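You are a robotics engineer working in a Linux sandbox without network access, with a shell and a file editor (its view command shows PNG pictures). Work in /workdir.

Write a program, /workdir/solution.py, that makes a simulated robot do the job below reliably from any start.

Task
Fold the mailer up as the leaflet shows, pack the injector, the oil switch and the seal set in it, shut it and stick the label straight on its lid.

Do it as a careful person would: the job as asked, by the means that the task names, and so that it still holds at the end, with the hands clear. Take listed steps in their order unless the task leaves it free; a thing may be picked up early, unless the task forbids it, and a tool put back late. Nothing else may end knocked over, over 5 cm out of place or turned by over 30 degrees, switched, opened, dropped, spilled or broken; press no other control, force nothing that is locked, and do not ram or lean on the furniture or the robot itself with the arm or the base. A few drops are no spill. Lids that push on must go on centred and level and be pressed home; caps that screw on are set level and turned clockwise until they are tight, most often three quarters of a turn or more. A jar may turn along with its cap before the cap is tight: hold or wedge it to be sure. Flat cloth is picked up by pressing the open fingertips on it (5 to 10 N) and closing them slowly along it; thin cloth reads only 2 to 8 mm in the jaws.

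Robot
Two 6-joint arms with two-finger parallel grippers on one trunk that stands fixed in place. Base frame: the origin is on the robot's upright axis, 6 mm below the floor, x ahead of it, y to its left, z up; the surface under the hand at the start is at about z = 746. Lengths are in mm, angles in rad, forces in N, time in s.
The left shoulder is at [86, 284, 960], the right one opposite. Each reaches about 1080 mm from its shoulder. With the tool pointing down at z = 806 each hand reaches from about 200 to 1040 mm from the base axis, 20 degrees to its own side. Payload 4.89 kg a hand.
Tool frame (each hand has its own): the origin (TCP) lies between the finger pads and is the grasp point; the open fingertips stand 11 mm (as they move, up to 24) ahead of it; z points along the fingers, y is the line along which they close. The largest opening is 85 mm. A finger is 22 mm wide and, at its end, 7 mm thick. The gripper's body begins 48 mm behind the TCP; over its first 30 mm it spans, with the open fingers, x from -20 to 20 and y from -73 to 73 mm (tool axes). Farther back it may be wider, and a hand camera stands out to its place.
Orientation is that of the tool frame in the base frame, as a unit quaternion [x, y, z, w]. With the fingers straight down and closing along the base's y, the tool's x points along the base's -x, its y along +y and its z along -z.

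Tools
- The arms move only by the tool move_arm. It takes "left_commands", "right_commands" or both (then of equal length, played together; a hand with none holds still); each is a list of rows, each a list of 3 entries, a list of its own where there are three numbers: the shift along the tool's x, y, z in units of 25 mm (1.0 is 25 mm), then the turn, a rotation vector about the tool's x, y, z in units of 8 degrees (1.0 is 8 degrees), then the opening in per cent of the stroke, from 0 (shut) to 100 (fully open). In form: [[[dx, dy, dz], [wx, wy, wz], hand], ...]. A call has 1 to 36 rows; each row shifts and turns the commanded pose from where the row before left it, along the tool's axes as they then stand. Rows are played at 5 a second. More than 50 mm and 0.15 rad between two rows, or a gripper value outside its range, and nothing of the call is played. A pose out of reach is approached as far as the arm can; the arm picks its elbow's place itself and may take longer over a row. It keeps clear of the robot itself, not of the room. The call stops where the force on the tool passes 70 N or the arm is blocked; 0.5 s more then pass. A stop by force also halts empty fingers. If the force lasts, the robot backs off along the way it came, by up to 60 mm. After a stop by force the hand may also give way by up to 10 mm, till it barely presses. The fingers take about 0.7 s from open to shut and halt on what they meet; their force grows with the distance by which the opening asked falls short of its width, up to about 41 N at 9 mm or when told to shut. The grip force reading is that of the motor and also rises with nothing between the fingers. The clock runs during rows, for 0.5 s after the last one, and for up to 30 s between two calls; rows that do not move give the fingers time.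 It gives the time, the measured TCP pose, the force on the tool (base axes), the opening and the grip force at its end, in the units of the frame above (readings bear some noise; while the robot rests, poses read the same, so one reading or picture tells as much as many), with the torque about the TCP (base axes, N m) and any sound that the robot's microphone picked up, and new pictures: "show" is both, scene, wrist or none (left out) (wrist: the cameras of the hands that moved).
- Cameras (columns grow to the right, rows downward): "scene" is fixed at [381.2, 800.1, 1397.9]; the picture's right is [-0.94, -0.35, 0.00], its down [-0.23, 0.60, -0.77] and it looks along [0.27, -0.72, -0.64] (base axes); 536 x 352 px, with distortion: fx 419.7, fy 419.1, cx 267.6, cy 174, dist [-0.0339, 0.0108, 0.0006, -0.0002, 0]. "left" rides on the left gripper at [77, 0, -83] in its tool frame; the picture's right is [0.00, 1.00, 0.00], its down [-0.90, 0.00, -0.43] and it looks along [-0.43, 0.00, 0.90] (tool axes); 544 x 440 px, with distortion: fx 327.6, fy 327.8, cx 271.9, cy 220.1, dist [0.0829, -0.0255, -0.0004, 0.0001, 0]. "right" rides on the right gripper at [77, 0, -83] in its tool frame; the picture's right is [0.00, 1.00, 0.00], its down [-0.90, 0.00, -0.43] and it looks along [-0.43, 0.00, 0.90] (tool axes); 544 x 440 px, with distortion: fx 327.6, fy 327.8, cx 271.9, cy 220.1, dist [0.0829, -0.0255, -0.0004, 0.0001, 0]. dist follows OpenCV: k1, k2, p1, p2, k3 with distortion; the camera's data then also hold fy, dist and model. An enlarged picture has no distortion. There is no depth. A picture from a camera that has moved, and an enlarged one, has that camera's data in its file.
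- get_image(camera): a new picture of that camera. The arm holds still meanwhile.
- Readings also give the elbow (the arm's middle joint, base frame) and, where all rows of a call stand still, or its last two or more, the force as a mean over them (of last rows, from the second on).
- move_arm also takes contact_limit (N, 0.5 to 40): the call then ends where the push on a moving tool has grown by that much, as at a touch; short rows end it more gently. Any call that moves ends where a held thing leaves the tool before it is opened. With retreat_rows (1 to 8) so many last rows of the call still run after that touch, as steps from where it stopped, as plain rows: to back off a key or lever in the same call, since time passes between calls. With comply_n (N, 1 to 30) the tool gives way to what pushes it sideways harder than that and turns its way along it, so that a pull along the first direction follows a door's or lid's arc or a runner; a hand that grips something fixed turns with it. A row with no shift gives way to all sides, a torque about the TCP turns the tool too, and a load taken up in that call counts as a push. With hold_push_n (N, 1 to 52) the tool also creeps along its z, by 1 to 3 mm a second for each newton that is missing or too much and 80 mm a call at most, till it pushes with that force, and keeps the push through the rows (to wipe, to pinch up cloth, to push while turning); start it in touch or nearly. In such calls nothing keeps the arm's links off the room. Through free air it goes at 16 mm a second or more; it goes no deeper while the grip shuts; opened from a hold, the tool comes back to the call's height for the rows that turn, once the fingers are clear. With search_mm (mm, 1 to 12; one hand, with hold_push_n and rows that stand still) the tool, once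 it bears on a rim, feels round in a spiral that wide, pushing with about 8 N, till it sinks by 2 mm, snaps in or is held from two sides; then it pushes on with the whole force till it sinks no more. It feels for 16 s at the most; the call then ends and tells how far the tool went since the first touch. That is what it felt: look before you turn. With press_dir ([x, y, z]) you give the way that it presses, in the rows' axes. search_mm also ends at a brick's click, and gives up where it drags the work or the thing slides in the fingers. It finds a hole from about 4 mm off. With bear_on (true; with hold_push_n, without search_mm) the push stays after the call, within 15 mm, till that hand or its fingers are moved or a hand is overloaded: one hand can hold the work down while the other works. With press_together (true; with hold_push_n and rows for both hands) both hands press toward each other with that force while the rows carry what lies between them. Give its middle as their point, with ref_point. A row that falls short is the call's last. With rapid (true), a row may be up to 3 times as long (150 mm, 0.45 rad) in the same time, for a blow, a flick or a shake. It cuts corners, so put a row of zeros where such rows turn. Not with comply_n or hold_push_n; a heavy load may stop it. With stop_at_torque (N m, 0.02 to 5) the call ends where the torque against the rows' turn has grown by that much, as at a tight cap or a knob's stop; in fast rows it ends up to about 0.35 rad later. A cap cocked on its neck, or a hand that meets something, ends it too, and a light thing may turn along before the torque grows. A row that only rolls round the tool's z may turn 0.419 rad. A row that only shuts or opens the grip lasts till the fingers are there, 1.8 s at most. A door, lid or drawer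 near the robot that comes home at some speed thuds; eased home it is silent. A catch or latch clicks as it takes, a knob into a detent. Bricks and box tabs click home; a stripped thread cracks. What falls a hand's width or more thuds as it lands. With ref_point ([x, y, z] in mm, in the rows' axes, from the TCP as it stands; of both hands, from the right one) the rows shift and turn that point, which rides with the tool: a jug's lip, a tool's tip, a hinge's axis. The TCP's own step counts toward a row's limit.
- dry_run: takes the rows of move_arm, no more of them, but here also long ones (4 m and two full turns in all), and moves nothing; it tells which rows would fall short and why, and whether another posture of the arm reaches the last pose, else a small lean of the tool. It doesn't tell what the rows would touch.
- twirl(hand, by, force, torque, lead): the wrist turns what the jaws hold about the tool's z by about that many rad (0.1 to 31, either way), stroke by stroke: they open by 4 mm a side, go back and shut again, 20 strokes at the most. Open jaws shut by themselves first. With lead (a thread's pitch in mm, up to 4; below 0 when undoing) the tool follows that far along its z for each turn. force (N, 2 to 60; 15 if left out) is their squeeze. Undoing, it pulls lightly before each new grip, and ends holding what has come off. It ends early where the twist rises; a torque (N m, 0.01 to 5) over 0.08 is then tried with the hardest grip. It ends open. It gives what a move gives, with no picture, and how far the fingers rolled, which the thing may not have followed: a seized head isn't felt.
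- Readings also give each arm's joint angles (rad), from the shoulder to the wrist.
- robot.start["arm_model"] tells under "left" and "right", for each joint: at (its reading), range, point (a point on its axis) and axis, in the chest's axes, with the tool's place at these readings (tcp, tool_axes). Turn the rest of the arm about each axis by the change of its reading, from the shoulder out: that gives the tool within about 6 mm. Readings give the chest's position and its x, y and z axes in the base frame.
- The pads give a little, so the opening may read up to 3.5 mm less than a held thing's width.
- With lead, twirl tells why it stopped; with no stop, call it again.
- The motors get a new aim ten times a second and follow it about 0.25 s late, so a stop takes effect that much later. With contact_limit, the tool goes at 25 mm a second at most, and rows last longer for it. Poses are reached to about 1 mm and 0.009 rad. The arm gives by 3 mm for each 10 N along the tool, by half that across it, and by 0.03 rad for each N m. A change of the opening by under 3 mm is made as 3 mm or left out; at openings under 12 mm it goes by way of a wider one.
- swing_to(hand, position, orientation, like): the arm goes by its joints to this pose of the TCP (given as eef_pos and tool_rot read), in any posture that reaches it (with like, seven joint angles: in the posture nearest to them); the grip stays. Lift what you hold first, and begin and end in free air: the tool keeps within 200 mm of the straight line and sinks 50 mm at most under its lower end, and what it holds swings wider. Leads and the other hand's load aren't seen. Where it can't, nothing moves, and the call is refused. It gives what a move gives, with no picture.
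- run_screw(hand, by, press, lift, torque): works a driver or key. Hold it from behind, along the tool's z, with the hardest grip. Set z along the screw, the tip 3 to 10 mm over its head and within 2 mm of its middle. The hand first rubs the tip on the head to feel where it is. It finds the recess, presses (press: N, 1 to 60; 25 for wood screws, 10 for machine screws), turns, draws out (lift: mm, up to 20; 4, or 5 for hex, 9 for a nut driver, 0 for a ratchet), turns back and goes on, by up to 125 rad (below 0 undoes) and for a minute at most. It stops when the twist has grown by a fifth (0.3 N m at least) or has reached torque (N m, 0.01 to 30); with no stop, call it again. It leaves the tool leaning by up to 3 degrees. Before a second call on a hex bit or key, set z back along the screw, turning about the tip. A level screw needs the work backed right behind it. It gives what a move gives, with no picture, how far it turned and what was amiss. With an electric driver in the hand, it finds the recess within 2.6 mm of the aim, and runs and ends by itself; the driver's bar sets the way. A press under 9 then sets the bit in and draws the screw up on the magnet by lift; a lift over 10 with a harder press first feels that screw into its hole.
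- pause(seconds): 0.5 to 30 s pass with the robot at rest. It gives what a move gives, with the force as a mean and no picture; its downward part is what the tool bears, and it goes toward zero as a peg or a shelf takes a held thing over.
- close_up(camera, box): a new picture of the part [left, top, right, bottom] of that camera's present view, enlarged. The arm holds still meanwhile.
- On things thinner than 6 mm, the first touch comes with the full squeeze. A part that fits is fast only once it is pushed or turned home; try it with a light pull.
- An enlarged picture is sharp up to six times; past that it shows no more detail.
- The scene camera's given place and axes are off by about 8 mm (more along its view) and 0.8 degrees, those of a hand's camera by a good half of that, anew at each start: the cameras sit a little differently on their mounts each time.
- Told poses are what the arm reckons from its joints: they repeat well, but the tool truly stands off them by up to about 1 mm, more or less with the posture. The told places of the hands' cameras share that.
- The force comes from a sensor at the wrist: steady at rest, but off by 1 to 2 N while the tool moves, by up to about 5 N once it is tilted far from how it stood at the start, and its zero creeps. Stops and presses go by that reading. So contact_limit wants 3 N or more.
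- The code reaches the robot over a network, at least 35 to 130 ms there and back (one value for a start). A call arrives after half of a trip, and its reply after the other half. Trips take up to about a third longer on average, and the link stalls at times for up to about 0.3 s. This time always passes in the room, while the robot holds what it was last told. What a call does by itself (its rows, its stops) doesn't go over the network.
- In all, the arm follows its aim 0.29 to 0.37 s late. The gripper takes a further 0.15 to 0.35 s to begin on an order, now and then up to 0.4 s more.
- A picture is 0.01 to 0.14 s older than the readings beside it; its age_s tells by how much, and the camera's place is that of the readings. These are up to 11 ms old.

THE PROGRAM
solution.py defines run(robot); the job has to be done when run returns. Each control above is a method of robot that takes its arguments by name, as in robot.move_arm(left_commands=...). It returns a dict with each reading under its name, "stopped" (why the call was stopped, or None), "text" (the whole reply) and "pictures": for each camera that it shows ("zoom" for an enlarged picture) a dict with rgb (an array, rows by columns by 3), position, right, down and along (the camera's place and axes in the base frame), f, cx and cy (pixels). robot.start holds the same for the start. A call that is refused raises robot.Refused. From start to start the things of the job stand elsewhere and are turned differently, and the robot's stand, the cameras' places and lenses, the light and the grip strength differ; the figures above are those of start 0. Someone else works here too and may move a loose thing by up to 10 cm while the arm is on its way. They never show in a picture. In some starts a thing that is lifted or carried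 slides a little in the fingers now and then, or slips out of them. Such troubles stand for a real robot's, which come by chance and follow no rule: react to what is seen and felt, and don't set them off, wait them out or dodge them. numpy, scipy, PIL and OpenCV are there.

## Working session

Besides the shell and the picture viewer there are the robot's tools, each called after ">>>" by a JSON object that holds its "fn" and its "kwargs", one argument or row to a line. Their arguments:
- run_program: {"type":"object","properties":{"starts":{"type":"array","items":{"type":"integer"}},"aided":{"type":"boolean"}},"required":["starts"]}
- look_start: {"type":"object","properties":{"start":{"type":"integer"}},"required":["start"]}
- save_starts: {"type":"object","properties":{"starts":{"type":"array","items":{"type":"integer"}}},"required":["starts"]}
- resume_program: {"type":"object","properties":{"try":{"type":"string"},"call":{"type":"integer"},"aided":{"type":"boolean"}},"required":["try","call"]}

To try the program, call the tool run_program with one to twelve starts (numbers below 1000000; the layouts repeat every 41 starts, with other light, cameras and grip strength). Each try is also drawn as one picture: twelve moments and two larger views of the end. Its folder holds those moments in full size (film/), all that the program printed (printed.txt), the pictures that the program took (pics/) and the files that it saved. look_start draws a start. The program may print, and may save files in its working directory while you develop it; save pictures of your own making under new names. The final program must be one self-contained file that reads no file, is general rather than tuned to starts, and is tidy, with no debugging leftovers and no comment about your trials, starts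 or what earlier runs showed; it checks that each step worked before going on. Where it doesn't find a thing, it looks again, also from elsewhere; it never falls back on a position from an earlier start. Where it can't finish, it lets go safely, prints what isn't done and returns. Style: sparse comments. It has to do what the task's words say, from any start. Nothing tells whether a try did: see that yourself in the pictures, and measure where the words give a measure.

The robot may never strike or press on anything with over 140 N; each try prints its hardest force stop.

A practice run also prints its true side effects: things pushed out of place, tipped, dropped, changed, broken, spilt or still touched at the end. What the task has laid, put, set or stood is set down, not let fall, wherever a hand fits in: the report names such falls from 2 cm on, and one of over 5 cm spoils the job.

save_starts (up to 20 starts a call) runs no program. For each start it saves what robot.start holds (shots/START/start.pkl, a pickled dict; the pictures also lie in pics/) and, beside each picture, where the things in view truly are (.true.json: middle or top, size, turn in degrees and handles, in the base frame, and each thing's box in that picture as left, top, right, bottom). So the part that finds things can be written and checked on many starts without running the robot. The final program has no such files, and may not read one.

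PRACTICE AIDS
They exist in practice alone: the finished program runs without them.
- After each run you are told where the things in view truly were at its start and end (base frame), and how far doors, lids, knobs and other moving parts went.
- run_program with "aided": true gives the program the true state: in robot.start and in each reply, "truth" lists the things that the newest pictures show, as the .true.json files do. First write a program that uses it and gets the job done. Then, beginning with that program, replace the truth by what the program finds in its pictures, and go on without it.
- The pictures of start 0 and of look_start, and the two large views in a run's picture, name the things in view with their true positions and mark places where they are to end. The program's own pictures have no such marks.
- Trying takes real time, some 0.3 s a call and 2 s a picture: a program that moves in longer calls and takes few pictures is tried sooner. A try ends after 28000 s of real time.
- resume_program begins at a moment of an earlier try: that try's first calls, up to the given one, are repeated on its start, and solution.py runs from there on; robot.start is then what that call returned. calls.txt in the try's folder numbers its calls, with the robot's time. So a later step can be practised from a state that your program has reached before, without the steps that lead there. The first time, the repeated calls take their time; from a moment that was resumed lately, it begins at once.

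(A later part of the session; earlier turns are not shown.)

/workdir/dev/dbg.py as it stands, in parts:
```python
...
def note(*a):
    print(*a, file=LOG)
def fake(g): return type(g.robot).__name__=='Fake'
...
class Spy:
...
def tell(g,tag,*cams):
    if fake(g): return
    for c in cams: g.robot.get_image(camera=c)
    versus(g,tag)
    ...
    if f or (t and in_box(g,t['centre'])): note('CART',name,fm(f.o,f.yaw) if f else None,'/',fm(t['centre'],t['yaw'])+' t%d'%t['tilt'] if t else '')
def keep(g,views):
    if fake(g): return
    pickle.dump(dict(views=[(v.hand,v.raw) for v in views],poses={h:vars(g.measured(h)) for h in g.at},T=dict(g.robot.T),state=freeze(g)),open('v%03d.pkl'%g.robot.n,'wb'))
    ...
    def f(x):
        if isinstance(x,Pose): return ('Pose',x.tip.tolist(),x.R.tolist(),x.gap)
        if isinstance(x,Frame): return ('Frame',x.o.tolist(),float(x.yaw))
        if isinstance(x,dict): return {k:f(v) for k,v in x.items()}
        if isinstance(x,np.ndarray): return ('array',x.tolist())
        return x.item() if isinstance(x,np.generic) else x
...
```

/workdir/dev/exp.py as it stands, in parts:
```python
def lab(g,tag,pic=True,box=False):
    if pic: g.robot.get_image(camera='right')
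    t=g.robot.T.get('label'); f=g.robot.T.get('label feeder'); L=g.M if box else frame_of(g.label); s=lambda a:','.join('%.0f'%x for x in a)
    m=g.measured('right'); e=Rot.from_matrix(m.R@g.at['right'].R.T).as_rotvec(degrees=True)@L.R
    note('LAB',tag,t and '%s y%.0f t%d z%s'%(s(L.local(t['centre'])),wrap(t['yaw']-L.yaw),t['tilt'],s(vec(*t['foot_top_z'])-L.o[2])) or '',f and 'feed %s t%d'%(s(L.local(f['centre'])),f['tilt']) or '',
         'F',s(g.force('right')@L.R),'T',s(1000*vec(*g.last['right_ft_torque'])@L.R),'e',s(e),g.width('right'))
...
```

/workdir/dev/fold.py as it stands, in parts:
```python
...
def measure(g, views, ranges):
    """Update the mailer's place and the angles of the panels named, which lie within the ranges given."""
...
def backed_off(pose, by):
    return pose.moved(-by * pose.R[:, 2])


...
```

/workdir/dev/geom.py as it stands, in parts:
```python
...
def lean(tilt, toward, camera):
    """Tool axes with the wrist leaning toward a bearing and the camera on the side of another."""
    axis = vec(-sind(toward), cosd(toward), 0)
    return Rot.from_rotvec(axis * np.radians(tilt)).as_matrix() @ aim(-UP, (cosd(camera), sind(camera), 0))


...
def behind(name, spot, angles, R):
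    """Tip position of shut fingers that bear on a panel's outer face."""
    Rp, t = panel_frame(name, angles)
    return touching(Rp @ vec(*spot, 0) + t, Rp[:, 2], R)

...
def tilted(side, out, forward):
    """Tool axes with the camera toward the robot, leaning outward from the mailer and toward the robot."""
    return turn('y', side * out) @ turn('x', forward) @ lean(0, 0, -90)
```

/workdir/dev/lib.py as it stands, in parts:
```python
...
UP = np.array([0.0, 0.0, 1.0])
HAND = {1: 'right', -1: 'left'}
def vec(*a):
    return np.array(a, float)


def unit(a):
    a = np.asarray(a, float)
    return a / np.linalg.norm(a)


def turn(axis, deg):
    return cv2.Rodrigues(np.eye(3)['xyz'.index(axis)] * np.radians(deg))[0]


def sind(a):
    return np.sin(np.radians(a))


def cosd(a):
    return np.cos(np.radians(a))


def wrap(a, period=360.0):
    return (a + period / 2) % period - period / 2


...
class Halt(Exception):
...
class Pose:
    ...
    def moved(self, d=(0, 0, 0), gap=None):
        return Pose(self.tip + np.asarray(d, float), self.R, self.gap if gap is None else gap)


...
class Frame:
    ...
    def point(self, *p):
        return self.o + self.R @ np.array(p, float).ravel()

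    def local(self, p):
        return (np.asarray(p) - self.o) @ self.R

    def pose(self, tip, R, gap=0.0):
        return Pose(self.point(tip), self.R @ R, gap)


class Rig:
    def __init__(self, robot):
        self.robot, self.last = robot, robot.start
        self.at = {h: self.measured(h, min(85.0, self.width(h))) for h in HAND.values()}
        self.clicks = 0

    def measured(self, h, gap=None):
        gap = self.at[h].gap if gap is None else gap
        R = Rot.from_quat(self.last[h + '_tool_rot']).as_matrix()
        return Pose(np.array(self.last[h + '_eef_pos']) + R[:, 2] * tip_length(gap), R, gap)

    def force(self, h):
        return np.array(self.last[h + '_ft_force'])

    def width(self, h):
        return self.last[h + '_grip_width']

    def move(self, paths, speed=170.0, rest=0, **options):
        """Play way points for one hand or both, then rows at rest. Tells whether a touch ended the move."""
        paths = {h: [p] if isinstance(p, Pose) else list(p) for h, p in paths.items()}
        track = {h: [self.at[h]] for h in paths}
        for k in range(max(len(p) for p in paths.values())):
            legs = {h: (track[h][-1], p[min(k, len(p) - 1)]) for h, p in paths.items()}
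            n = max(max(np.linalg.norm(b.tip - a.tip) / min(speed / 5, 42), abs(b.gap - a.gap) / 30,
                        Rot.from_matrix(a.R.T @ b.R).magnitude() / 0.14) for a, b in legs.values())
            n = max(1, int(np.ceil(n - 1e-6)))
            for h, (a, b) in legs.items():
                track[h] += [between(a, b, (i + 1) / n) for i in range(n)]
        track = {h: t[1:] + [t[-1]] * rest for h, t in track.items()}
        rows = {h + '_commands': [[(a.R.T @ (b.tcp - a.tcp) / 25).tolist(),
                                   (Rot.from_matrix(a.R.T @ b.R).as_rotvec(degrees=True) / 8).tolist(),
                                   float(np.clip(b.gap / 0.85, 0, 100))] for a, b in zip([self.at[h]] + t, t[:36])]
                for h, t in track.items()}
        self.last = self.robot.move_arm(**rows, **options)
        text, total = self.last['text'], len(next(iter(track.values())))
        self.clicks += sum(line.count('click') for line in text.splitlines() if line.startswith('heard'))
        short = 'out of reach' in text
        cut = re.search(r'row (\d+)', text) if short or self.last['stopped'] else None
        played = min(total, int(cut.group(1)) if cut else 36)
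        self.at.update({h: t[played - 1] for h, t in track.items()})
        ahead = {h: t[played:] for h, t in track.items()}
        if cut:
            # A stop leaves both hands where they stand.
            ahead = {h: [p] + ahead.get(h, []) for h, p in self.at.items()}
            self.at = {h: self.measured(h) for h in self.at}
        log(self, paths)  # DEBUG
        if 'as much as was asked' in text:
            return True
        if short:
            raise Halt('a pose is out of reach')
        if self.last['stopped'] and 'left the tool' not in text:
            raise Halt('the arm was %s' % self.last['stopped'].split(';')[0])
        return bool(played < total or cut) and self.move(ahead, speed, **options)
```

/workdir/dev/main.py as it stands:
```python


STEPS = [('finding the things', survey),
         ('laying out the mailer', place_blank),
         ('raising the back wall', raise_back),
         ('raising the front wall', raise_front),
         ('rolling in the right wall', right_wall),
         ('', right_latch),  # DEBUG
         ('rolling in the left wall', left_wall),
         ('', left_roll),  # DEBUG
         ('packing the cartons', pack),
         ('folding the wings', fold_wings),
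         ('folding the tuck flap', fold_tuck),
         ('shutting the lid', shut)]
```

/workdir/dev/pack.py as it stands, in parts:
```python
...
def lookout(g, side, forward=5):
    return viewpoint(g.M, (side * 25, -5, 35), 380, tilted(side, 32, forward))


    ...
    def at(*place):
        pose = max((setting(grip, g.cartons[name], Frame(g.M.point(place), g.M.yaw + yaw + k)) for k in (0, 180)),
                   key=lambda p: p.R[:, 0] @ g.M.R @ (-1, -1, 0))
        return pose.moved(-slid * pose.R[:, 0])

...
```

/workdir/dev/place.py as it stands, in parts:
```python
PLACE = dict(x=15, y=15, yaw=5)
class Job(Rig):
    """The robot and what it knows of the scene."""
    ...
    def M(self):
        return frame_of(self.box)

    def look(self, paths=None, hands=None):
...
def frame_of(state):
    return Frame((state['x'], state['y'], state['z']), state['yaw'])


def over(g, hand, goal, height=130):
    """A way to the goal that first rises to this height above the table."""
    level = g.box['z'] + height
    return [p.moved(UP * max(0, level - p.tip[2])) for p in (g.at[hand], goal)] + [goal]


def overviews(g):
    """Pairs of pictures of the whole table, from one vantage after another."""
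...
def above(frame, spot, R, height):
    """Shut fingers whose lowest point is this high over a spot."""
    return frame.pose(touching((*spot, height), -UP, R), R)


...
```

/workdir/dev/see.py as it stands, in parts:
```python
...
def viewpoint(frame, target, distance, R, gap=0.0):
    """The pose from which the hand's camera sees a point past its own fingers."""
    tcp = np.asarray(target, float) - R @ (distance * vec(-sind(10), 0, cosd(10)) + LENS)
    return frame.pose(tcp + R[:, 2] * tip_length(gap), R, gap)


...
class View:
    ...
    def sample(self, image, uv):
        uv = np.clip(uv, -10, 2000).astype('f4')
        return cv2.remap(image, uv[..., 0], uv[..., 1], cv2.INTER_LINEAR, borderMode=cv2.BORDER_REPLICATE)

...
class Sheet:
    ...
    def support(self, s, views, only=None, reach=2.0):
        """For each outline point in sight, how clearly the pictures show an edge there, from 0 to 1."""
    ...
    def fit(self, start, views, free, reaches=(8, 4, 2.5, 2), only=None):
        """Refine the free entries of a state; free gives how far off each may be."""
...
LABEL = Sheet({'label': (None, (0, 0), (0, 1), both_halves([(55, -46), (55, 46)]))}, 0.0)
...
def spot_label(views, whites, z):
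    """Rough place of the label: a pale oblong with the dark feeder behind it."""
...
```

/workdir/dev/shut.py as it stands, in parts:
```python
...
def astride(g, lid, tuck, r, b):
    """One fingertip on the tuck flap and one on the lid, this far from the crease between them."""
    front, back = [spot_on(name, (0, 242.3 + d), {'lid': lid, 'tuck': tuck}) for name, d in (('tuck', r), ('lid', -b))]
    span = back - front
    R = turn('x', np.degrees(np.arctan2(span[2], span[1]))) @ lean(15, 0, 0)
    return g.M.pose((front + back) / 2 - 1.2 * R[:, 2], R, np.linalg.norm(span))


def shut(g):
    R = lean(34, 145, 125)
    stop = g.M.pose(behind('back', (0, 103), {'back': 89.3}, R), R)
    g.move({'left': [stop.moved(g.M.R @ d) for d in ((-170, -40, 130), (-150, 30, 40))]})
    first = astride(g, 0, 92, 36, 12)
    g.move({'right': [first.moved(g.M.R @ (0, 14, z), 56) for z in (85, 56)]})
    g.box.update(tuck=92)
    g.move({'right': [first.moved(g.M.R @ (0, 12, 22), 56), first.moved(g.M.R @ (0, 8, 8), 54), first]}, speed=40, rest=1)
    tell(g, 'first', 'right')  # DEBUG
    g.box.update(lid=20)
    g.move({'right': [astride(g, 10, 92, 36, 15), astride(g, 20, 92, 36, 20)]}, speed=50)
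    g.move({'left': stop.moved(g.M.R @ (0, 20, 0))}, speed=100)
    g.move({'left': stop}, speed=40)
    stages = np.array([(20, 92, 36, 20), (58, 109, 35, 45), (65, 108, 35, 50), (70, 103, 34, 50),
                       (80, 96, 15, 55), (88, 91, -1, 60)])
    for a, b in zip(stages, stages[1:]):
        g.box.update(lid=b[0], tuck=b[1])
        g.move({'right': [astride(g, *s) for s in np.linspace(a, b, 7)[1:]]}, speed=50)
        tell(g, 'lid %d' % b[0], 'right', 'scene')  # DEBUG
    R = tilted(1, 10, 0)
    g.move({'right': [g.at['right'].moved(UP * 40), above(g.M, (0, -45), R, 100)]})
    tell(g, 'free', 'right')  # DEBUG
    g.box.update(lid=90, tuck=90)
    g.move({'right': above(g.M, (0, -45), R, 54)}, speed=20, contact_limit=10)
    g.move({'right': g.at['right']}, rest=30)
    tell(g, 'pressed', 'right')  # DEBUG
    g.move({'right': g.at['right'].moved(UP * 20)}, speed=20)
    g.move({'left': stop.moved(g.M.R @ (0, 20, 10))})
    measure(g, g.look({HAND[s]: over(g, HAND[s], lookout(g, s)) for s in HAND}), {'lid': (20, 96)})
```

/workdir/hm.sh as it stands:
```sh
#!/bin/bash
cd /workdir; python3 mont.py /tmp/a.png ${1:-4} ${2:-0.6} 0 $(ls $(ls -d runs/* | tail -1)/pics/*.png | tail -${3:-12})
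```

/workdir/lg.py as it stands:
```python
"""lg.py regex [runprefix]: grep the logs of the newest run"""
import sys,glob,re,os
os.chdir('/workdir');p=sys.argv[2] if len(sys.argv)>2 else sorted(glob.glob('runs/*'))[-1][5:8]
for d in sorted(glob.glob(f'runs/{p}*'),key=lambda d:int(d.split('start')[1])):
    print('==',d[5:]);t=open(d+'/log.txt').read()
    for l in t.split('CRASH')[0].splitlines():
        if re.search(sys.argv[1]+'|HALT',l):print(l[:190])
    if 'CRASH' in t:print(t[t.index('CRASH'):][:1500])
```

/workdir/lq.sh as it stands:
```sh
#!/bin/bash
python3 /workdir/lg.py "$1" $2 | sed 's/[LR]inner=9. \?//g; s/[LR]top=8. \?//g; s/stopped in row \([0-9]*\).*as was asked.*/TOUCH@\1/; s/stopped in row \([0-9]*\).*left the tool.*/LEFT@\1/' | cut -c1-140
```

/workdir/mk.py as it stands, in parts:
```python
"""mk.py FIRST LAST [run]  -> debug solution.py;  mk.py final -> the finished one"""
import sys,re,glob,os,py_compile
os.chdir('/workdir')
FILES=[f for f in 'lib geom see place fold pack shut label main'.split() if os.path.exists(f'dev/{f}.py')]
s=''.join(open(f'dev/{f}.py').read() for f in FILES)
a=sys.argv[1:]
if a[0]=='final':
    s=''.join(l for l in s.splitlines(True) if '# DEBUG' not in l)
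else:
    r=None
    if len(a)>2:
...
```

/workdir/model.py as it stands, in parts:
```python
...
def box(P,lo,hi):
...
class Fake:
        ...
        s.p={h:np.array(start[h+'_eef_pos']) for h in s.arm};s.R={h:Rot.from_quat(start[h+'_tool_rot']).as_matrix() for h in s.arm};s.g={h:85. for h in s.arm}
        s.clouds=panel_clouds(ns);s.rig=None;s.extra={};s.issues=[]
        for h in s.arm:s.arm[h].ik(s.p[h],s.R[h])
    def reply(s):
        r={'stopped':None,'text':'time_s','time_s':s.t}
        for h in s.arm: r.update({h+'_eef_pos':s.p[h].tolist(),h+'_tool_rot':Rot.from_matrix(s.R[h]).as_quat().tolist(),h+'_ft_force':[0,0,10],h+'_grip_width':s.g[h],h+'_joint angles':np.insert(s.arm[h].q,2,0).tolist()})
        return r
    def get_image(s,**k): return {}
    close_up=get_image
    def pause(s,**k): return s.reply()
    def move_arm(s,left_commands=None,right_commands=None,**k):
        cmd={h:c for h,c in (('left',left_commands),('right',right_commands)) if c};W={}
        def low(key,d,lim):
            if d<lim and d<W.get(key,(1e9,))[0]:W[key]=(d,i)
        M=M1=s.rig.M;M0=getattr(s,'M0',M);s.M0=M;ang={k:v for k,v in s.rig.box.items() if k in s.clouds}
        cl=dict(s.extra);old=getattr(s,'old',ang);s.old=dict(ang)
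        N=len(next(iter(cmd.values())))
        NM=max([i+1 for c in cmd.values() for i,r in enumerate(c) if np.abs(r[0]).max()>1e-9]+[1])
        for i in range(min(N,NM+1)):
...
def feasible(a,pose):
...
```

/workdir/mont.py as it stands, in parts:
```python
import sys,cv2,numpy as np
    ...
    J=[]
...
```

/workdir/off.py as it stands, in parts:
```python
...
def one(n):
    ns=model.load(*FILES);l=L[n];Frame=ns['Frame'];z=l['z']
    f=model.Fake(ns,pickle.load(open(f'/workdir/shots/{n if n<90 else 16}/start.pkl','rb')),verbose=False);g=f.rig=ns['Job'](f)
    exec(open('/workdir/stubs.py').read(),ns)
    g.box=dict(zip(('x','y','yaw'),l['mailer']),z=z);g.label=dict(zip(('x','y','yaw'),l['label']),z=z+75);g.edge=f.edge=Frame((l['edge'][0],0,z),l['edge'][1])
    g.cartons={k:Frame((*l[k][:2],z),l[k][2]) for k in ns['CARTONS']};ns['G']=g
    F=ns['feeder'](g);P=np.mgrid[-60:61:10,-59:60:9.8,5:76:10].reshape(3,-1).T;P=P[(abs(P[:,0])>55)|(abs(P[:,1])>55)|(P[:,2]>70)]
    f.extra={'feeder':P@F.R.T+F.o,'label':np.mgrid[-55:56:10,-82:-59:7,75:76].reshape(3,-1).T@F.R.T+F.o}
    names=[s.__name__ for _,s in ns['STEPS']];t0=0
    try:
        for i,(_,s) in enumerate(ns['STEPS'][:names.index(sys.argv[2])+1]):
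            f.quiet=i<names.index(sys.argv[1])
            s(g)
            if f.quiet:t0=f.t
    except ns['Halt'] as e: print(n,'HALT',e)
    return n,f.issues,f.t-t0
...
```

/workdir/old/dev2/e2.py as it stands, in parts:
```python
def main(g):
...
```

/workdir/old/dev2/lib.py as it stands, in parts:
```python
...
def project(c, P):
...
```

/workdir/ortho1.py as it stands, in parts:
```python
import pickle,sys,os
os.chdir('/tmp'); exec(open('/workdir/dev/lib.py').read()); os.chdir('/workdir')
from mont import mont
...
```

```bash
cd /workdir && mv dev/exp.py old/exp_label.py && cat > dev/label.py <<'E'


LABEL_PLACE = (20, 1.5, 62.5)


def on_label(frame, R, shift=(0, 0, 0), roll=0, gap=0):
    """The jaws on the label's front right corner, which they bend up; roll lifts its right end."""
    fold, Q = vec(18.3, 0, 0), turn('y', -roll)
    tip = vec(40, -15.3, 1.2) - 20 * unit(R[:, 2] * (0, 1, 1))
    return frame.pose(fold + Q @ (tip - fold) + shift, Q @ R, gap)


def flat_picture(view, origin, R, margin=0):
    """The lettered part of a label that lies in this plane, at one pixel to the millimetre."""
    u, v = np.meshgrid(np.arange(-50.0 - margin, 51 + margin), np.arange(-13.0 - margin, 43 + margin))
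    return view.sample(view.blue, view.project(origin + np.dstack([u, v]) @ R[:, :2].T))


def find_lettering(view, lettering, place, slope=0):
    """The frame of the label, which lies near this place with its front raised by the slope."""
    raised, best = turn('x', -slope), []
    origin = place.point(vec(0, 46, 1) - 46 * raised[:, 1])
    for yaw in np.arange(-25, 25.1, 0.5):
        picture = flat_picture(view, origin, place.R @ raised @ turn('z', yaw), 35)
        _, score, _, (u, v) = cv2.minMaxLoc(cv2.matchTemplate(picture, lettering, cv2.TM_CCOEFF_NORMED))
        best.append((score, u - 35, v - 35, yaw))
    score, u, v, yaw = max(best)
    note('lettering', np.round(max(best), 2))  # DEBUG
    return Frame(place.point(turn('z', yaw) @ (u, v, 0)), place.yaw + yaw) if score > 0.5 else None


def locate_label(g):
    """Update the label's place on the feeder and return a picture of its lettering."""
    wider = overviews(g)
    for _ in range(4):
        views = [g.look({'right': over(g, 'right', viewpoint(frame_of(g.label), (0, -10, 0), 250, R))})[0]
                 for R in (tilted(1, 20, 0), tilted(1, -10, 0))]
        state = LABEL.fit(g.label, views, PLACE, (14, 8, 4, 2.5, 2))
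        note('label support %.2f' % LABEL.support(state, views).mean())  # DEBUG
        if LABEL.support(state, views).mean() > 0.7:
            g.label = state
            return flat_picture(views[1], frame_of(state).o, frame_of(state).R)
        g.label = spot_label(next(wider), g.whites, g.box['z']) or g.label
    raise Halt('the label was not found on its feeder')


def peel_path(place, R):
    return [on_label(place, R, shift, roll) for shift, roll in
            [((0, 0, 0), a) for a in range(5, 31, 5)] + [((0, 0, 10), 30), ((0, 5, 25), 30)]]


def peel(g):
    """Take the label off its feeder, starting at its right end. Returns the tool's axes on it and its lettering."""
    for _ in range(4):
        lettering = locate_label(g)
        L = frame_of(g.label)
        grips = [turn('x', 90 - slope) @ lean(skew, 0, 0) for slope, skew in ((38, -22), (45, 0), (58, -35))]
        R = next((R for R in grips if g.reaches('right', [on_label(L, R, (0, -32, -15))] + peel_path(L, R))), None)
        if R is None:
            raise Halt('the label is out of reach')
        drop = vec(40, -39, -8) + 9 * abs(R[:, 1]) - L.local(on_label(L, R).tip)
        views = g.look({'right': [on_label(L, R, drop + (0, -22, z), gap=18) for z in (70, 25)]})
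        note('label support %.2f' % LABEL.support(g.label, views, reach=6).mean())  # DEBUG
        if LABEL.support(g.label, views, reach=6).mean() < 0.6:
            continue
        g.move({'right': [on_label(L, R, d, gap=18) for d in (drop - (0, 22, 0), drop, (0, 0, 0))]}, speed=30, rest=1)
        g.move({'right': on_label(L, R)}, rest=4)
        lab(g, 'shut', L)  # DEBUG
        if g.move({'right': peel_path(L, R)}, speed=15, contact_limit=10):
            g.move({'right': on_label(L, R)}, speed=15)
            open_on_label(g, L, R)
            continue
        lab(g, 'peeled', L)  # DEBUG
        g.move({'right': [on_label(L, R, (0, 30, z)) for z in (55, 85)]}, speed=50, rest=2)
        lab(g, 'hanging', L)  # DEBUG
        if LABEL.support(g.label, g.look(hands=['right']), reach=4).mean() < 0.6:
            return R, lettering
    raise Halt('the label would not come off its feeder')


def open_on_label(g, frame, R):
    clear = on_label(frame, R, 3 * abs(R[:, 1]), gap=14)
    g.move({'right': clear}, rest=4)
    g.move({'right': backed_off(clear, 35)}, speed=25)


def lay_label(g, R, lettering):
    """Set the hanging label's rear edge on the lid and swing the rest down about it."""
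    def swing(*slopes):
        return [on_label(aimed, R, (0, 61 * (1 - cosd(a)), 61 * sind(a))) for a in slopes]

    aimed = Frame(g.M.point(LABEL_PLACE), g.M.yaw)
    g.move({'right': swing(51)[0].moved(g.M.R @ (90, 0, 50))}, speed=120)
    measure(g, g.look({'left': lookout(g, -1)}), {})
    aimed = place = Frame(g.M.point(LABEL_PLACE), g.M.yaw)
    for attempt in range(4):
        g.move({'right': swing(51)[0].moved(UP * 25)}, speed=100)
        g.move({'right': swing(51, 40, 30, 20, 12)}, speed=30, rest=2)
        seen = find_lettering(g.look(hands=['left'])[0], lettering, place, 12)
        lab(g, 'low', place)  # DEBUG
        if not seen:
            raise Halt('the label was lost on the way')
        if attempt == 3 or (np.linalg.norm(seen.o - place.o) < 4 and abs(seen.yaw - place.yaw) < 2):
            break
        g.move({'right': swing(20, 30, 40, 51) + [swing(51)[0].moved(UP * 25)]}, speed=30)
        aimed = Frame(place.point(seen.local(aimed.o)), aimed.yaw + place.yaw - seen.yaw)
    g.move({'right': swing(6, 0)}, speed=20)
    return place, aimed


def stick_label(g):
    R, lettering = peel(g)
    place, aimed = lay_label(g, R, lettering)
    aside, upright = tilted(-1, 25, -10), tilted(-1, 0, 0)
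    g.move({'left': [above(place, (-8, 4), aside, z) for z in (60, 8)]})
    g.move({'left': above(place, (-8, 4), aside, -4)}, speed=20, rest=1)
    open_on_label(g, aimed, R)
    g.move({'right': [g.at['right'].moved(g.M.R @ (60, 0, 50)), lookout(g, 1)]})
    g.move({'left': g.at['left'].moved(UP * 16)}, speed=30)
    for v in (0, 32, -32):
        dabs = [above(place, (u, v), upright, z + v / 40) for u in (0, -38, 38) for z in [8] + 4 * [-5.5] + [8]]
        g.move({'left': dabs}, speed=35)
        lab(g, 'dabbed', place)  # DEBUG
    views = g.look({HAND[s]: over(g, HAND[s], lookout(g, s)) for s in HAND})
    measure(g, views, {'lid': (60, 96)})
    place = Frame(g.M.point(LABEL_PLACE), g.M.yaw)
    seen = find_lettering(views[0], lettering, place, -1.5)
    if not seen or abs(seen.yaw - place.yaw) > 4 or np.linalg.norm(seen.o - place.o) > 12:
        raise Halt('the label does not sit straight on the lid')
E
python3 - <<'E'
import re
p='/workdir/dev/lib.py';s=open(p).read()
s=s.replace('''class Rig:
''','''def rows_along(poses):
    return [[(a.R.T @ (b.tcp - a.tcp) / 25).tolist(),
             (Rot.from_matrix(a.R.T @ b.R).as_rotvec(degrees=True) / 8).tolist(),
             float(np.clip(b.gap / 0.85, 0, 100))] for a, b in zip(poses, poses[1:])]


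class Rig:
''')
a=s.index("        rows = {h + '_commands'");b=s.index("        self.last = self.robot.move_arm")
s=s[:a]+"        rows = {h + '_commands': rows_along([self.at[h]] + t[:36]) for h, t in track.items()}\n"+s[b:]
s=s.replace('''    def move(self, paths''','''    def reaches(self, h, poses):
        return 'fall short' not in self.robot.dry_run(**{h + '_commands': rows_along([self.at[h]] + poses)})['text']

    def move(self, paths''')
open(p,'w').write(s)
p='/workdir/dev/main.py';s=open(p).read()
s=s.replace("('shutting the lid', shut)]","('shutting the lid', shut),\n         ('sticking on the label', stick_label)]")
open(p,'w').write(s)
p='/workdir/dev/dbg.py';s=open(p).read()
s=s.replace('def keep(g,views)','''def lab(g,tag,L):
    if fake(g): return
    g.robot.get_image(camera='right')
    t=g.robot.T.get('label'); f=g.robot.T.get('label feeder'); s=lambda a:','.join('%.0f'%x for x in a)
    note('LAB',tag,t and '%s y%.0f t%d z%s'%(s(L.local(t['centre'])),wrap(t['yaw']-L.yaw),t['tilt'],s(vec(*t['foot_top_z'])-L.o[2])) or '',f and 'feed %s t%d'%(s(frame_of(g.label).local(f['centre'])),f['tilt']) or '','F',s(g.force('right')@L.R),g.width('right'))
def keep(g,views)''')
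open(p,'w').write(s)
p='/workdir/model.py';s=open(p).read()
s=s.replace("    close_up=get_image\n","    close_up=get_image\n    def dry_run(s,**k): return {'text':''}\n")
open(p,'w').write(s)
open('/workdir/stubs.py','a').write('''
def flat_picture(*a): return None
def find_lettering(v,l,place,*a): return place
LABEL.support=lambda *a,**k:np.ones(300)*(k.get('reach')!=4)
''')
E
time python3 off.py stick_label stick_label 0 1 2 3 5 12 13 16 18 21 25 90 91 92
```

```text
stick_label:5 HANDS 18
open_on_label:2<stick_label:6 HANDS 16; r REACH -337 x2@25; r JOINT3 0 x2@18; r w1/TRUNK -6 x1@25; r w2/TRUNK -11 x1@25
open_on_label:3<stick_label:6 HANDS 15; r REACH -337 x2@25; r JOINT3 0 x2@18; r w2/TRUNK -16 x2@25; r w1/TRUNK -7 x1@25
peel:17<stick_label:1 r JOINT3 0 x3@18; r REACH -687 x2@25; r w2/TABLE -42 x2@18; r fore/TABLE -42 x2@18; r w1/TABLE -42 x2@18; r w3/TABLE 2 x1@25
locate_label:4<peel:3 r REACH -910 x2@25; r JOINT2 0 x2@18; r JOINT1 0 x2@18; r fore/TABLE -42 x2@18; r w1/TABLE -42 x2@18; r w2/TABLE -42 x2@18; r w3/TABLE -40 x2@18; r JOINT3 0 x1@18; r upper/TABLE 4 x1@25
peel:10<stick_label:1 r REACH -900 x2@25; r JOINT3 0 x2@18; r JOINT1 0 x1@25; r upper/TABLE 4 x1@25; r fore/TABLE -42 x1@25; r w1/TABLE -42 x1@25; r w2/TABLE -42 x1@25; r w3/TABLE -40 x1@25
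peel:14<stick_label:1 r REACH -532 x2@25; r JOINT3 0 x2@18; r fore/TABLE 4 x1@25; r w1/TABLE 3 x1@25; r w2/TABLE -0 x1@25
peel:15<stick_label:1 r REACH -532 x2@25; r JOINT3 0 x2@18; r fore/TABLE 13 x1@25; r w1/TABLE 13 x1@25; r w2/TABLE 8 x1@25
peel:22<stick_label:1 r REACH -634 x2@25; r JOINT3 0 x2@18; r fore/TABLE -30 x2@25; r w1/TABLE -30 x2@25; r w2/TABLE -41 x2@25
lay_label:6<stick_label:2 r REACH -543 x2@25; r JOINT3 0 x2@18
lay_label:10<stick_label:2 r REACH -364 x2@25; r JOINT3 0 x2@18
lay_label:11<stick_label:2 r REACH -363 x2@25; r JOINT3 0 x2@18; r w2/TRUNK -8 x1@25; r w1/TRUNK -2 x1@25
lay_label:20<stick_label:2 r REACH -339 x2@25; r JOINT3 0 x2@18; r w1/TRUNK -8 x1@25; r w2/TRUNK -13 x1@25
stick_label:7 r REACH -704 x2@25; r JOINT3 0 x2@18; r SHOULDER -32 x2@25; r JOINT2 0 x2@18; r JOINT5 0 x1@18; r w1/TRUNK 9 x1@25; r w2/TRUNK -3 x1@25
stick_label:13 r REACH -678 x2@25; r JOINT5 0 x1@18; r JOINT3 0 x1@25; r SHOULDER -31 x1@25; r JOINT2 0 x1@25
time [77, 78, 77, 78, 78, 77, 77, 77, 79, 77, 79, 76, 77, 78]
real	0m34.806s
user	0m58.994s
sys	0m0.293s
```

```bash
cd /workdir && python3 - <<'E'
p='/workdir/dev/label.py';s=open(p).read()
s=s.replace('''        views = [g.look({'right': over(g, 'right', viewpoint(frame_of(g.label), (0, -10, 0), 250, R))})[0]
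                 for R in (tilted(1, 20, 0), tilted(1, -10, 0))]
''','''        square = Frame(frame_of(g.label).o, -90)
        views = [g.look({'right': over(g, 'right', viewpoint(square, (0, 0, 0), 250, tilted(1, out, 20)))})[0]
                 for out in (22, -4)]
''')
open(p,'w').write(s)
E
time python3 off.py stick_label stick_label
```

```text
stick_label:5 HANDS 18
open_on_label:2<stick_label:6 HANDS 16
open_on_label:3<stick_label:6 HANDS 15
peel:17<stick_label:1 r W2/things -9 x1@9; r W1/things 3 x1@9; r JOINT3 3 x1@13
time [77, 77, 77, 78, 76, 79, 79, 78, 77, 78, 77, 77, 77, 77, 77, 76, 76, 77, 79, 76, 79, 77, 77, 80, 77, 78, 76, 76, 78, 77]
real	1m5.290s
user	1m58.478s
sys	0m0.317s
```

```bash
cd /workdir && python3 - <<'E'
p='/workdir/model.py';s=open(p).read()
s=s.replace("    def dry_run(s,**k): return {'text':''}\n",'''    def dry_run(s,**k):
        import copy
        (h,c),=k.items();h=h.split('_')[0];a=copy.deepcopy(s.arm[h]);p,R=s.p[h],s.R[h]
        for d,w,g in c:
            p0,R0=p,R
            for t in (.25,.5,.75,1):
                p=p0+R0@np.array(d)*25*t;R=R0@Rot.from_rotvec(np.radians(np.array(w)*8*t)).as_matrix()
                if not feasible(a,type('P',(),dict(tcp=p,R=R))): return {'text':'fall short'}
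        return {'text':''}
''')
open(p,'w').write(s)
p='/workdir/dev/label.py';s=open(p).read()
s=s.replace('''        grips = [turn('x', 90 - slope) @ lean(skew, 0, 0) for slope, skew in ((38, -22), (45, 0), (58, -35))]
        R = next((R for R in grips if''','''        R = next((R for R in PINCHES if''')
s=s.replace('''LABEL_PLACE = (20, 1.5, 62.5)
''','''LABEL_PLACE = (20, 1.5, 62.5)
PINCHES = [turn('x', 90 - slope) @ lean(skew, 0, 0) for slope, skew in ((35, 0), (45, 0), (40, -22), (55, -35))]
''')
s=s.replace('swing(51','swing(55').replace('40, 51)','40, 55)')
open(p,'w').write(s)

p='/workdir/dev/shut.py';s=open(p).read()
a=s.index('def shut(g)')
s=s[:a]+'''def swing_lid(g):
    """Bring the lid over, bending the tuck flap in far enough to pass inside the front wall."""
    R = lean(34, 145, 125)
    stop = g.M.pose(behind('back', (0, 103), {'back': 89.3}, R), R)
    g.move({'left': [stop.moved(g.M.R @ d) for d in ((-170, -40, 130), (-150, 30, 40))]})
    first = astride(g, 0, 92, 36, 12)
    g.move({'right': [first.moved(g.M.R @ (0, 14, z), 56) for z in (85, 56)]})
    g.box.update(tuck=92)  # DEBUG
    g.move({'right': [first.moved(g.M.R @ (0, 12, 22), 56), first.moved(g.M.R @ (0, 8, 8), 54), first]}, speed=40, rest=1)
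    tell(g, 'first', 'right')  # DEBUG
    g.box.update(lid=20)  # DEBUG
    g.move({'right': [astride(g, 10, 92, 36, 15), astride(g, 20, 92, 36, 20)]}, speed=50)
    g.move({'left': stop.moved(g.M.R @ (0, 20, 0))}, speed=100)
    g.move({'left': stop}, speed=40)
    stages = np.array([(20, 92, 36, 20), (58, 112, 35, 45), (65, 112, 35, 50), (70, 106, 34, 50),
                       (80, 96, 15, 55), (88, 91, -1, 60)])
    for a, b in zip(stages, stages[1:]):
        g.box.update(lid=b[0], tuck=b[1])
        g.move({'right': [astride(g, *s) for s in np.linspace(a, b, 7)[1:]]}, speed=50)
        tell(g, 'lid %d F %s' % (b[0], (g.force('right') @ g.M.R).round()), 'right')  # DEBUG
    g.move({'right': g.at['right'].moved(UP * 40), 'left': stop.moved(g.M.R @ (0, 20, 10))})


def shut(g):
    swing_lid(g)
    R = tilted(1, 10, 0)
    measure(g, g.look({HAND[s]: over(g, HAND[s], lookout(g, s)) for s in HAND}), {'lid': (0, 96)})
    if g.box['lid'] < 74:
        raise Halt('the lid does not stay shut')
    g.box.update(lid=91, tuck=89)
    g.move({'right': [above(g.M, (0, -45), R, z) for z in (130, 90)]})
    g.move({'right': above(g.M, (0, -45), R, 54)}, speed=20, contact_limit=10)
    g.move({'right': g.at['right']}, rest=15)
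    tell(g, 'pressed', 'right')  # DEBUG
    if g.M.local(g.measured('right').tip)[2] > 67:
        raise Halt('the lid does not go down')
    g.move({'right': g.at['right'].moved(UP * 20)}, speed=30)
'''
open(p,'w').write(s)
E
time python3 off.py shut stick_label 0 1 2 3 9 12 13 16 18 21 25 90 91 92; python3 mk.py shut stick_label 038; cat runs/038_start0/s_shut.txt | cut -c1-10; grep -h SEE runs/038_start0/log.txt | cut -c1-150 | tail -12
```

```text
swing_lid:13<shut:1 l LINK/lid -0
time [120, 121, 121, 122, 122, 120, 121, 120, 122, 121, 121, 120, 120, 122]
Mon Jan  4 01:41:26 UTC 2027
resume 038_start0 call 267
(267, {'at
SEE held err 1.2,2.9,0.8 0.2d t0 | Rinner=96 Rtop=85 tuck=83
SEE measure 0.94 err 0.3,-0.0,-0.2 0.2d t0 tuck=42/43 | Rinner=96 Rtop=84
SEE first err 0.3,-0.0,-0.2 0.2d t0 | Rinner=96 Rtop=84 lid=4 tuck=82
SEE lid 58 err -0.7,1.0,-0.2 0.2d t0 | Rinner=96 Rtop=84 lid=60 tuck=101
SEE lid 65 err 0.3,1.0,-0.2 0.2d t0 | Rinner=96 Rtop=84 lid=63 tuck=104
SEE lid 70 err 0.3,1.0,-0.2 0.2d t0 | Rinner=96 Rtop=84 lid=68 tuck=103
SEE lid 80 err 0.3,1.0,-0.2 0.2d t0 | Rinner=96 Rtop=84 lid=77 tuck=100
SEE lid 88 err 0.3,-0.0,-0.2 0.2d t0 | Rinner=96 Rtop=84 lid=86
SEE free err 0.3,-0.0,-0.2 0.2d t0 | Rtop=84 lid=86
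SEE pressed err 0.3,-0.0,-0.2 0.2d t0 | Rtop=84
SEE measure 0.96 err 0.3,0.6,-0.2 -0.2d t0 lid=84/92 tuck=90/88 Rwing=91/90 Lwing=94/93 | Rinner=96 Rtop=84
SEE end err 0.3,0.6,-0.2 -0.2d t0 | Rinner=96 Rtop=84
real	0m42.046s
user	1m12.523s
sys	0m0.185s
```

```bash
cd /workdir && python3 mk.py stick_label stick_label 038
```

```text
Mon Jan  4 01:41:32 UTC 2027
resume 038_start0 call 299
```

>>> {"fn": "resume_program", "kwargs": {
  "try": "038_start0",
  "call": 299,
  "aided": true
}}

```text
start 0: the program ran to its end; ended at 653 s after 44 calls; force stops 0; side effects: none; picture: runs/046_start0/film.png
truly, at the start (base frame, mm): mailer middle [641.0, 50.0, 747.0], turned -84.0 degrees; injector middle [866.0, 302.0, 757.0], turned -101.0 degrees; mailer inside top [645.0, 50.0, 749.0], turned -84.0 degrees; oil switch middle [706.0, 466.0, 762.0], turned 77.0 degrees; seal set middle [565.0, 402.0, 757.0], turned -169.0 degrees; label middle [681.0, -267.0, 821.0], turned -83.0 degrees; mailer right inner wall middle [662.0, -151.0, 747.0], turned to 0.0 degrees (shut 90.0, open 0.0); mailer right wall top middle [659.0, -117.0, 747.0], turned to 0.0 degrees (shut 90.0, open 0.0); label feeder middle [717.0, -262.0, 783.0], turned -83.0 degrees; mailer right outer wall middle [655.0, -84.0, 747.0], turned to 0.0 degrees (shut 90.0, open 0.0); mailer right front ear middle [564.0, -87.0, 747.0], turned to -0.0 degrees (shut 90.0, open 0.0); mailer right back ear middle [745.0, -68.0, 747.0], turned to 0.0 degrees (shut 90.0, open 0.0); mailer front wall middle [550.0, 40.0, 747.0], turned to 0.0 degrees (shut 90.0, open 0.0); mailer right lid wing middle [836.0, -45.0, 747.0], turned to 0.0 degrees (shut 90.0, open 0.0); mailer back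 wall middle [733.0, 59.0, 747.0], turned to -0.0 degrees (shut 90.0, open 0.0); mailer left inner wall middle [620.0, 250.0, 747.0], turned to 0.0 degrees (shut 90.0, open 0.0)
truly, at the end (base frame, mm): label middle [627.0, 13.0, 808.0], turned -89.0 degrees; mailer right wall top middle [625.0, -67.0, 809.0], turned to 83.6 degrees (shut 90.0, open 0.0); mailer left wall top middle [624.0, 133.0, 809.0], turned to 90.3 degrees (shut 90.0, open 0.0); mailer right lid wing middle [626.0, -59.0, 784.0], turned to 90.3 degrees (shut 90.0, open 0.0); mailer left lid wing middle [625.0, 124.0, 784.0], turned to 92.8 degrees (shut 90.0, open 0.0); mailer right outer wall middle [625.0, -70.0, 778.0], turned to 89.6 degrees (shut 90.0, open 0.0); mailer left outer wall middle [624.0, 137.0, 778.0], turned to 89.5 degrees (shut 90.0, open 0.0); mailer right inner wall middle [625.0, -63.0, 779.0], turned to 95.7 degrees (shut 90.0, open 0.0); mailer left inner wall middle [624.0, 130.0, 778.0], turned to 89.1 degrees (shut 90.0, open 0.0); mailer lid middle [625.0, 33.0, 806.0], turned to 91.5 degrees (shut 90.0, open 0.0); label feeder middle [717.0, -262.0, 783.0], turned -83.0 degrees; mailer front wall middle [563.0, 33.0, 778.0], turned to 89.4 degrees (shut 90.0, open 0.0); mailer tuck flap middle [566.0, 33.0, 777.0], turned to 88.0 degrees (shut 90.0, open 0.0); mailer back wall middle [686.0, 34.0, 778.0], turned to 90.7 degrees (shut 90.0, open 0.0)
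truly, parts that move: mailer right inner wall turns from 90 (shut) to 0 (open) degrees: 0 at the start, 0 to 95.7 on the way, 95.7 at the end; mailer right wall top turns from 90 (shut) to 0 (open) degrees: 0 at the start, 0 to 83.6 on the way, 83.6 at the end; mailer right outer wall turns from 90 (shut) to 0 (open) degrees: 0 at the start, 0 to 89.6 on the way, 89.6 at the end; mailer right front ear turns from 90 (shut) to 0 (open) degrees: -0 at the start, -0 to 89.5 on the way, 89.5 at the end; mailer right back ear turns from 90 (shut) to 0 (open) degrees: 0 at the start, 0 to 0 on the way, 0 at the end; mailer front wall turns from 90 (shut) to 0 (open) degrees: 0 at the start, 0 to 89.4 on the way, 89.4 at the end; mailer right lid wing turns from 90 (shut) to 0 (open) degrees: 0 at the start, 0 to 90.3 on the way, 90.3 at the end; mailer back wall turns from 90 (shut) to 0 (open) degrees: -0 at the start, -0 to 90.8 on the way, 90.7 at the end
```

```bash
cd /workdir && ./lq.sh 'LAB|HALT|CRASH|STAGE|heard|DONE|SEE|label|letter|Error|line'; ./hm.sh 3 1 3
```

```text
== 046_start0
STAGE stick_label 299 t=568
label support 1.00
label support 1.00
LAB shut -1,1,8 y-0 t0 z-2,18 feed 0,37,-39 t0 F 2,1,-0 0.5
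LAB peeled -1,8,29 y-2 t23 z-1,58 feed 0,37,-39 t0 F 1,-0,-1 0.5
LAB hanging 1,21,67 y8 t47 z29,106 feed 0,37,-39 t0 F 1,1,-1 0.5
SEE measure 0.89 | 
lettering [ 0.79 -1.    1.    0.  ]
LAB low -0,3,16 y1 t12 z2,30 feed 0,37,-39 t0 F 1,1,-0 0.5
LAB dabbed -0,2,-0 y1 t2 z-2,3 feed 0,37,-39 t0 F -0,2,0 0.0
LAB dabbed -0,2,-0 y1 t2 z-2,2 feed 0,37,-39 t0 F -0,2,0 0.0
LAB dabbed -0,2,-0 y1 t2 z-2,2 feed 0,37,-39 t0 F -0,2,-0 0.0
SEE measure 0.96 lid=84/92 tuck=90/88 Rwing=91/90 Lwing=94/93 | 
lettering [0.92 0.   1.   1.  ]
DONE 340 t=652
SEE end | 
```

View /tmp/a.png

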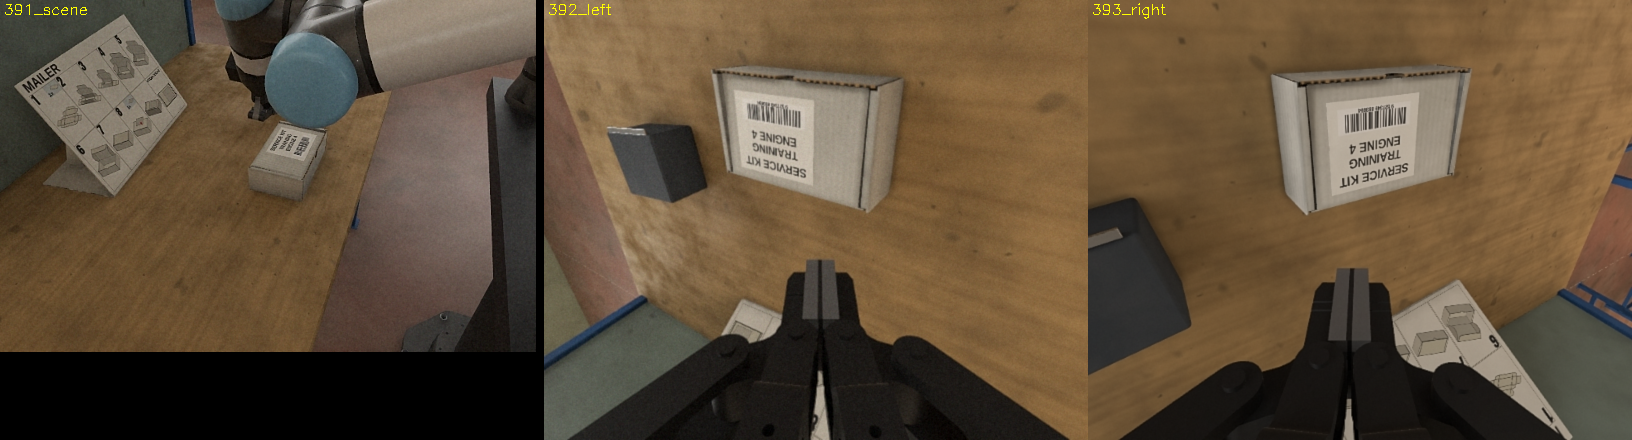

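```bash
cd /workdir
cat >> dev/main.py <<'E'


def withdraw(g):
    """Set down what is held, let go and raise both hands clear."""
    for hand in g.at:
        try:
            if g.width(hand) > max(25, g.at[hand].gap + 1):
                g.move({hand: g.at[hand].moved(UP * -100)}, speed=25, contact_limit=6)
            g.move({hand: g.at[hand].moved(gap=min(85, g.width(hand) + 14))}, rest=3)
            g.move({hand: g.at[hand].moved(UP * max(0, 950 - g.at[hand].tip[2]))}, speed=25, contact_limit=20)
        except (Halt, g.robot.Refused) as trouble:
            print('The %s hand is not clear: %s.' % (hand, trouble))


def run(robot):
    g = Job(robot)
    for i, (_, step) in enumerate(STEPS):
        try:
            step(g)
        except (Halt, robot.Refused) as trouble:
            print('Stopped: %s. Not done: %s.' % (trouble, ', '.join(name for name, _ in STEPS[i:])))
            return withdraw(g)
    print('The mailer is folded, packed, shut and labelled.')
E
python3 - <<'E'
p='/workdir/dev/lib.py';s=open(p).read()
s=s.replace('''        if self.last['stopped'] and 'left the tool' not in text:
''','''        idle = any('(%s hand)' % h in text for h in self.at if h not in paths)
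        if self.last['stopped'] and 'left the tool' not in text and not idle:
''')
open(p,'w').write(s)
E
cat lq.sh; python3 mk.py survey stick_label
```

```text
#!/bin/bash
python3 /workdir/lg.py "$1" $2 | sed 's/[LR]inner=9. \?//g; s/[LR]top=8. \?//g; s/stopped in row \([0-9]*\).*as was asked.*/TOUCH@\1/; s/stopped in row \([0-9]*\).*left the tool.*/LEFT@\1/' | cut -c1-140
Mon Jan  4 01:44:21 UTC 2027
```

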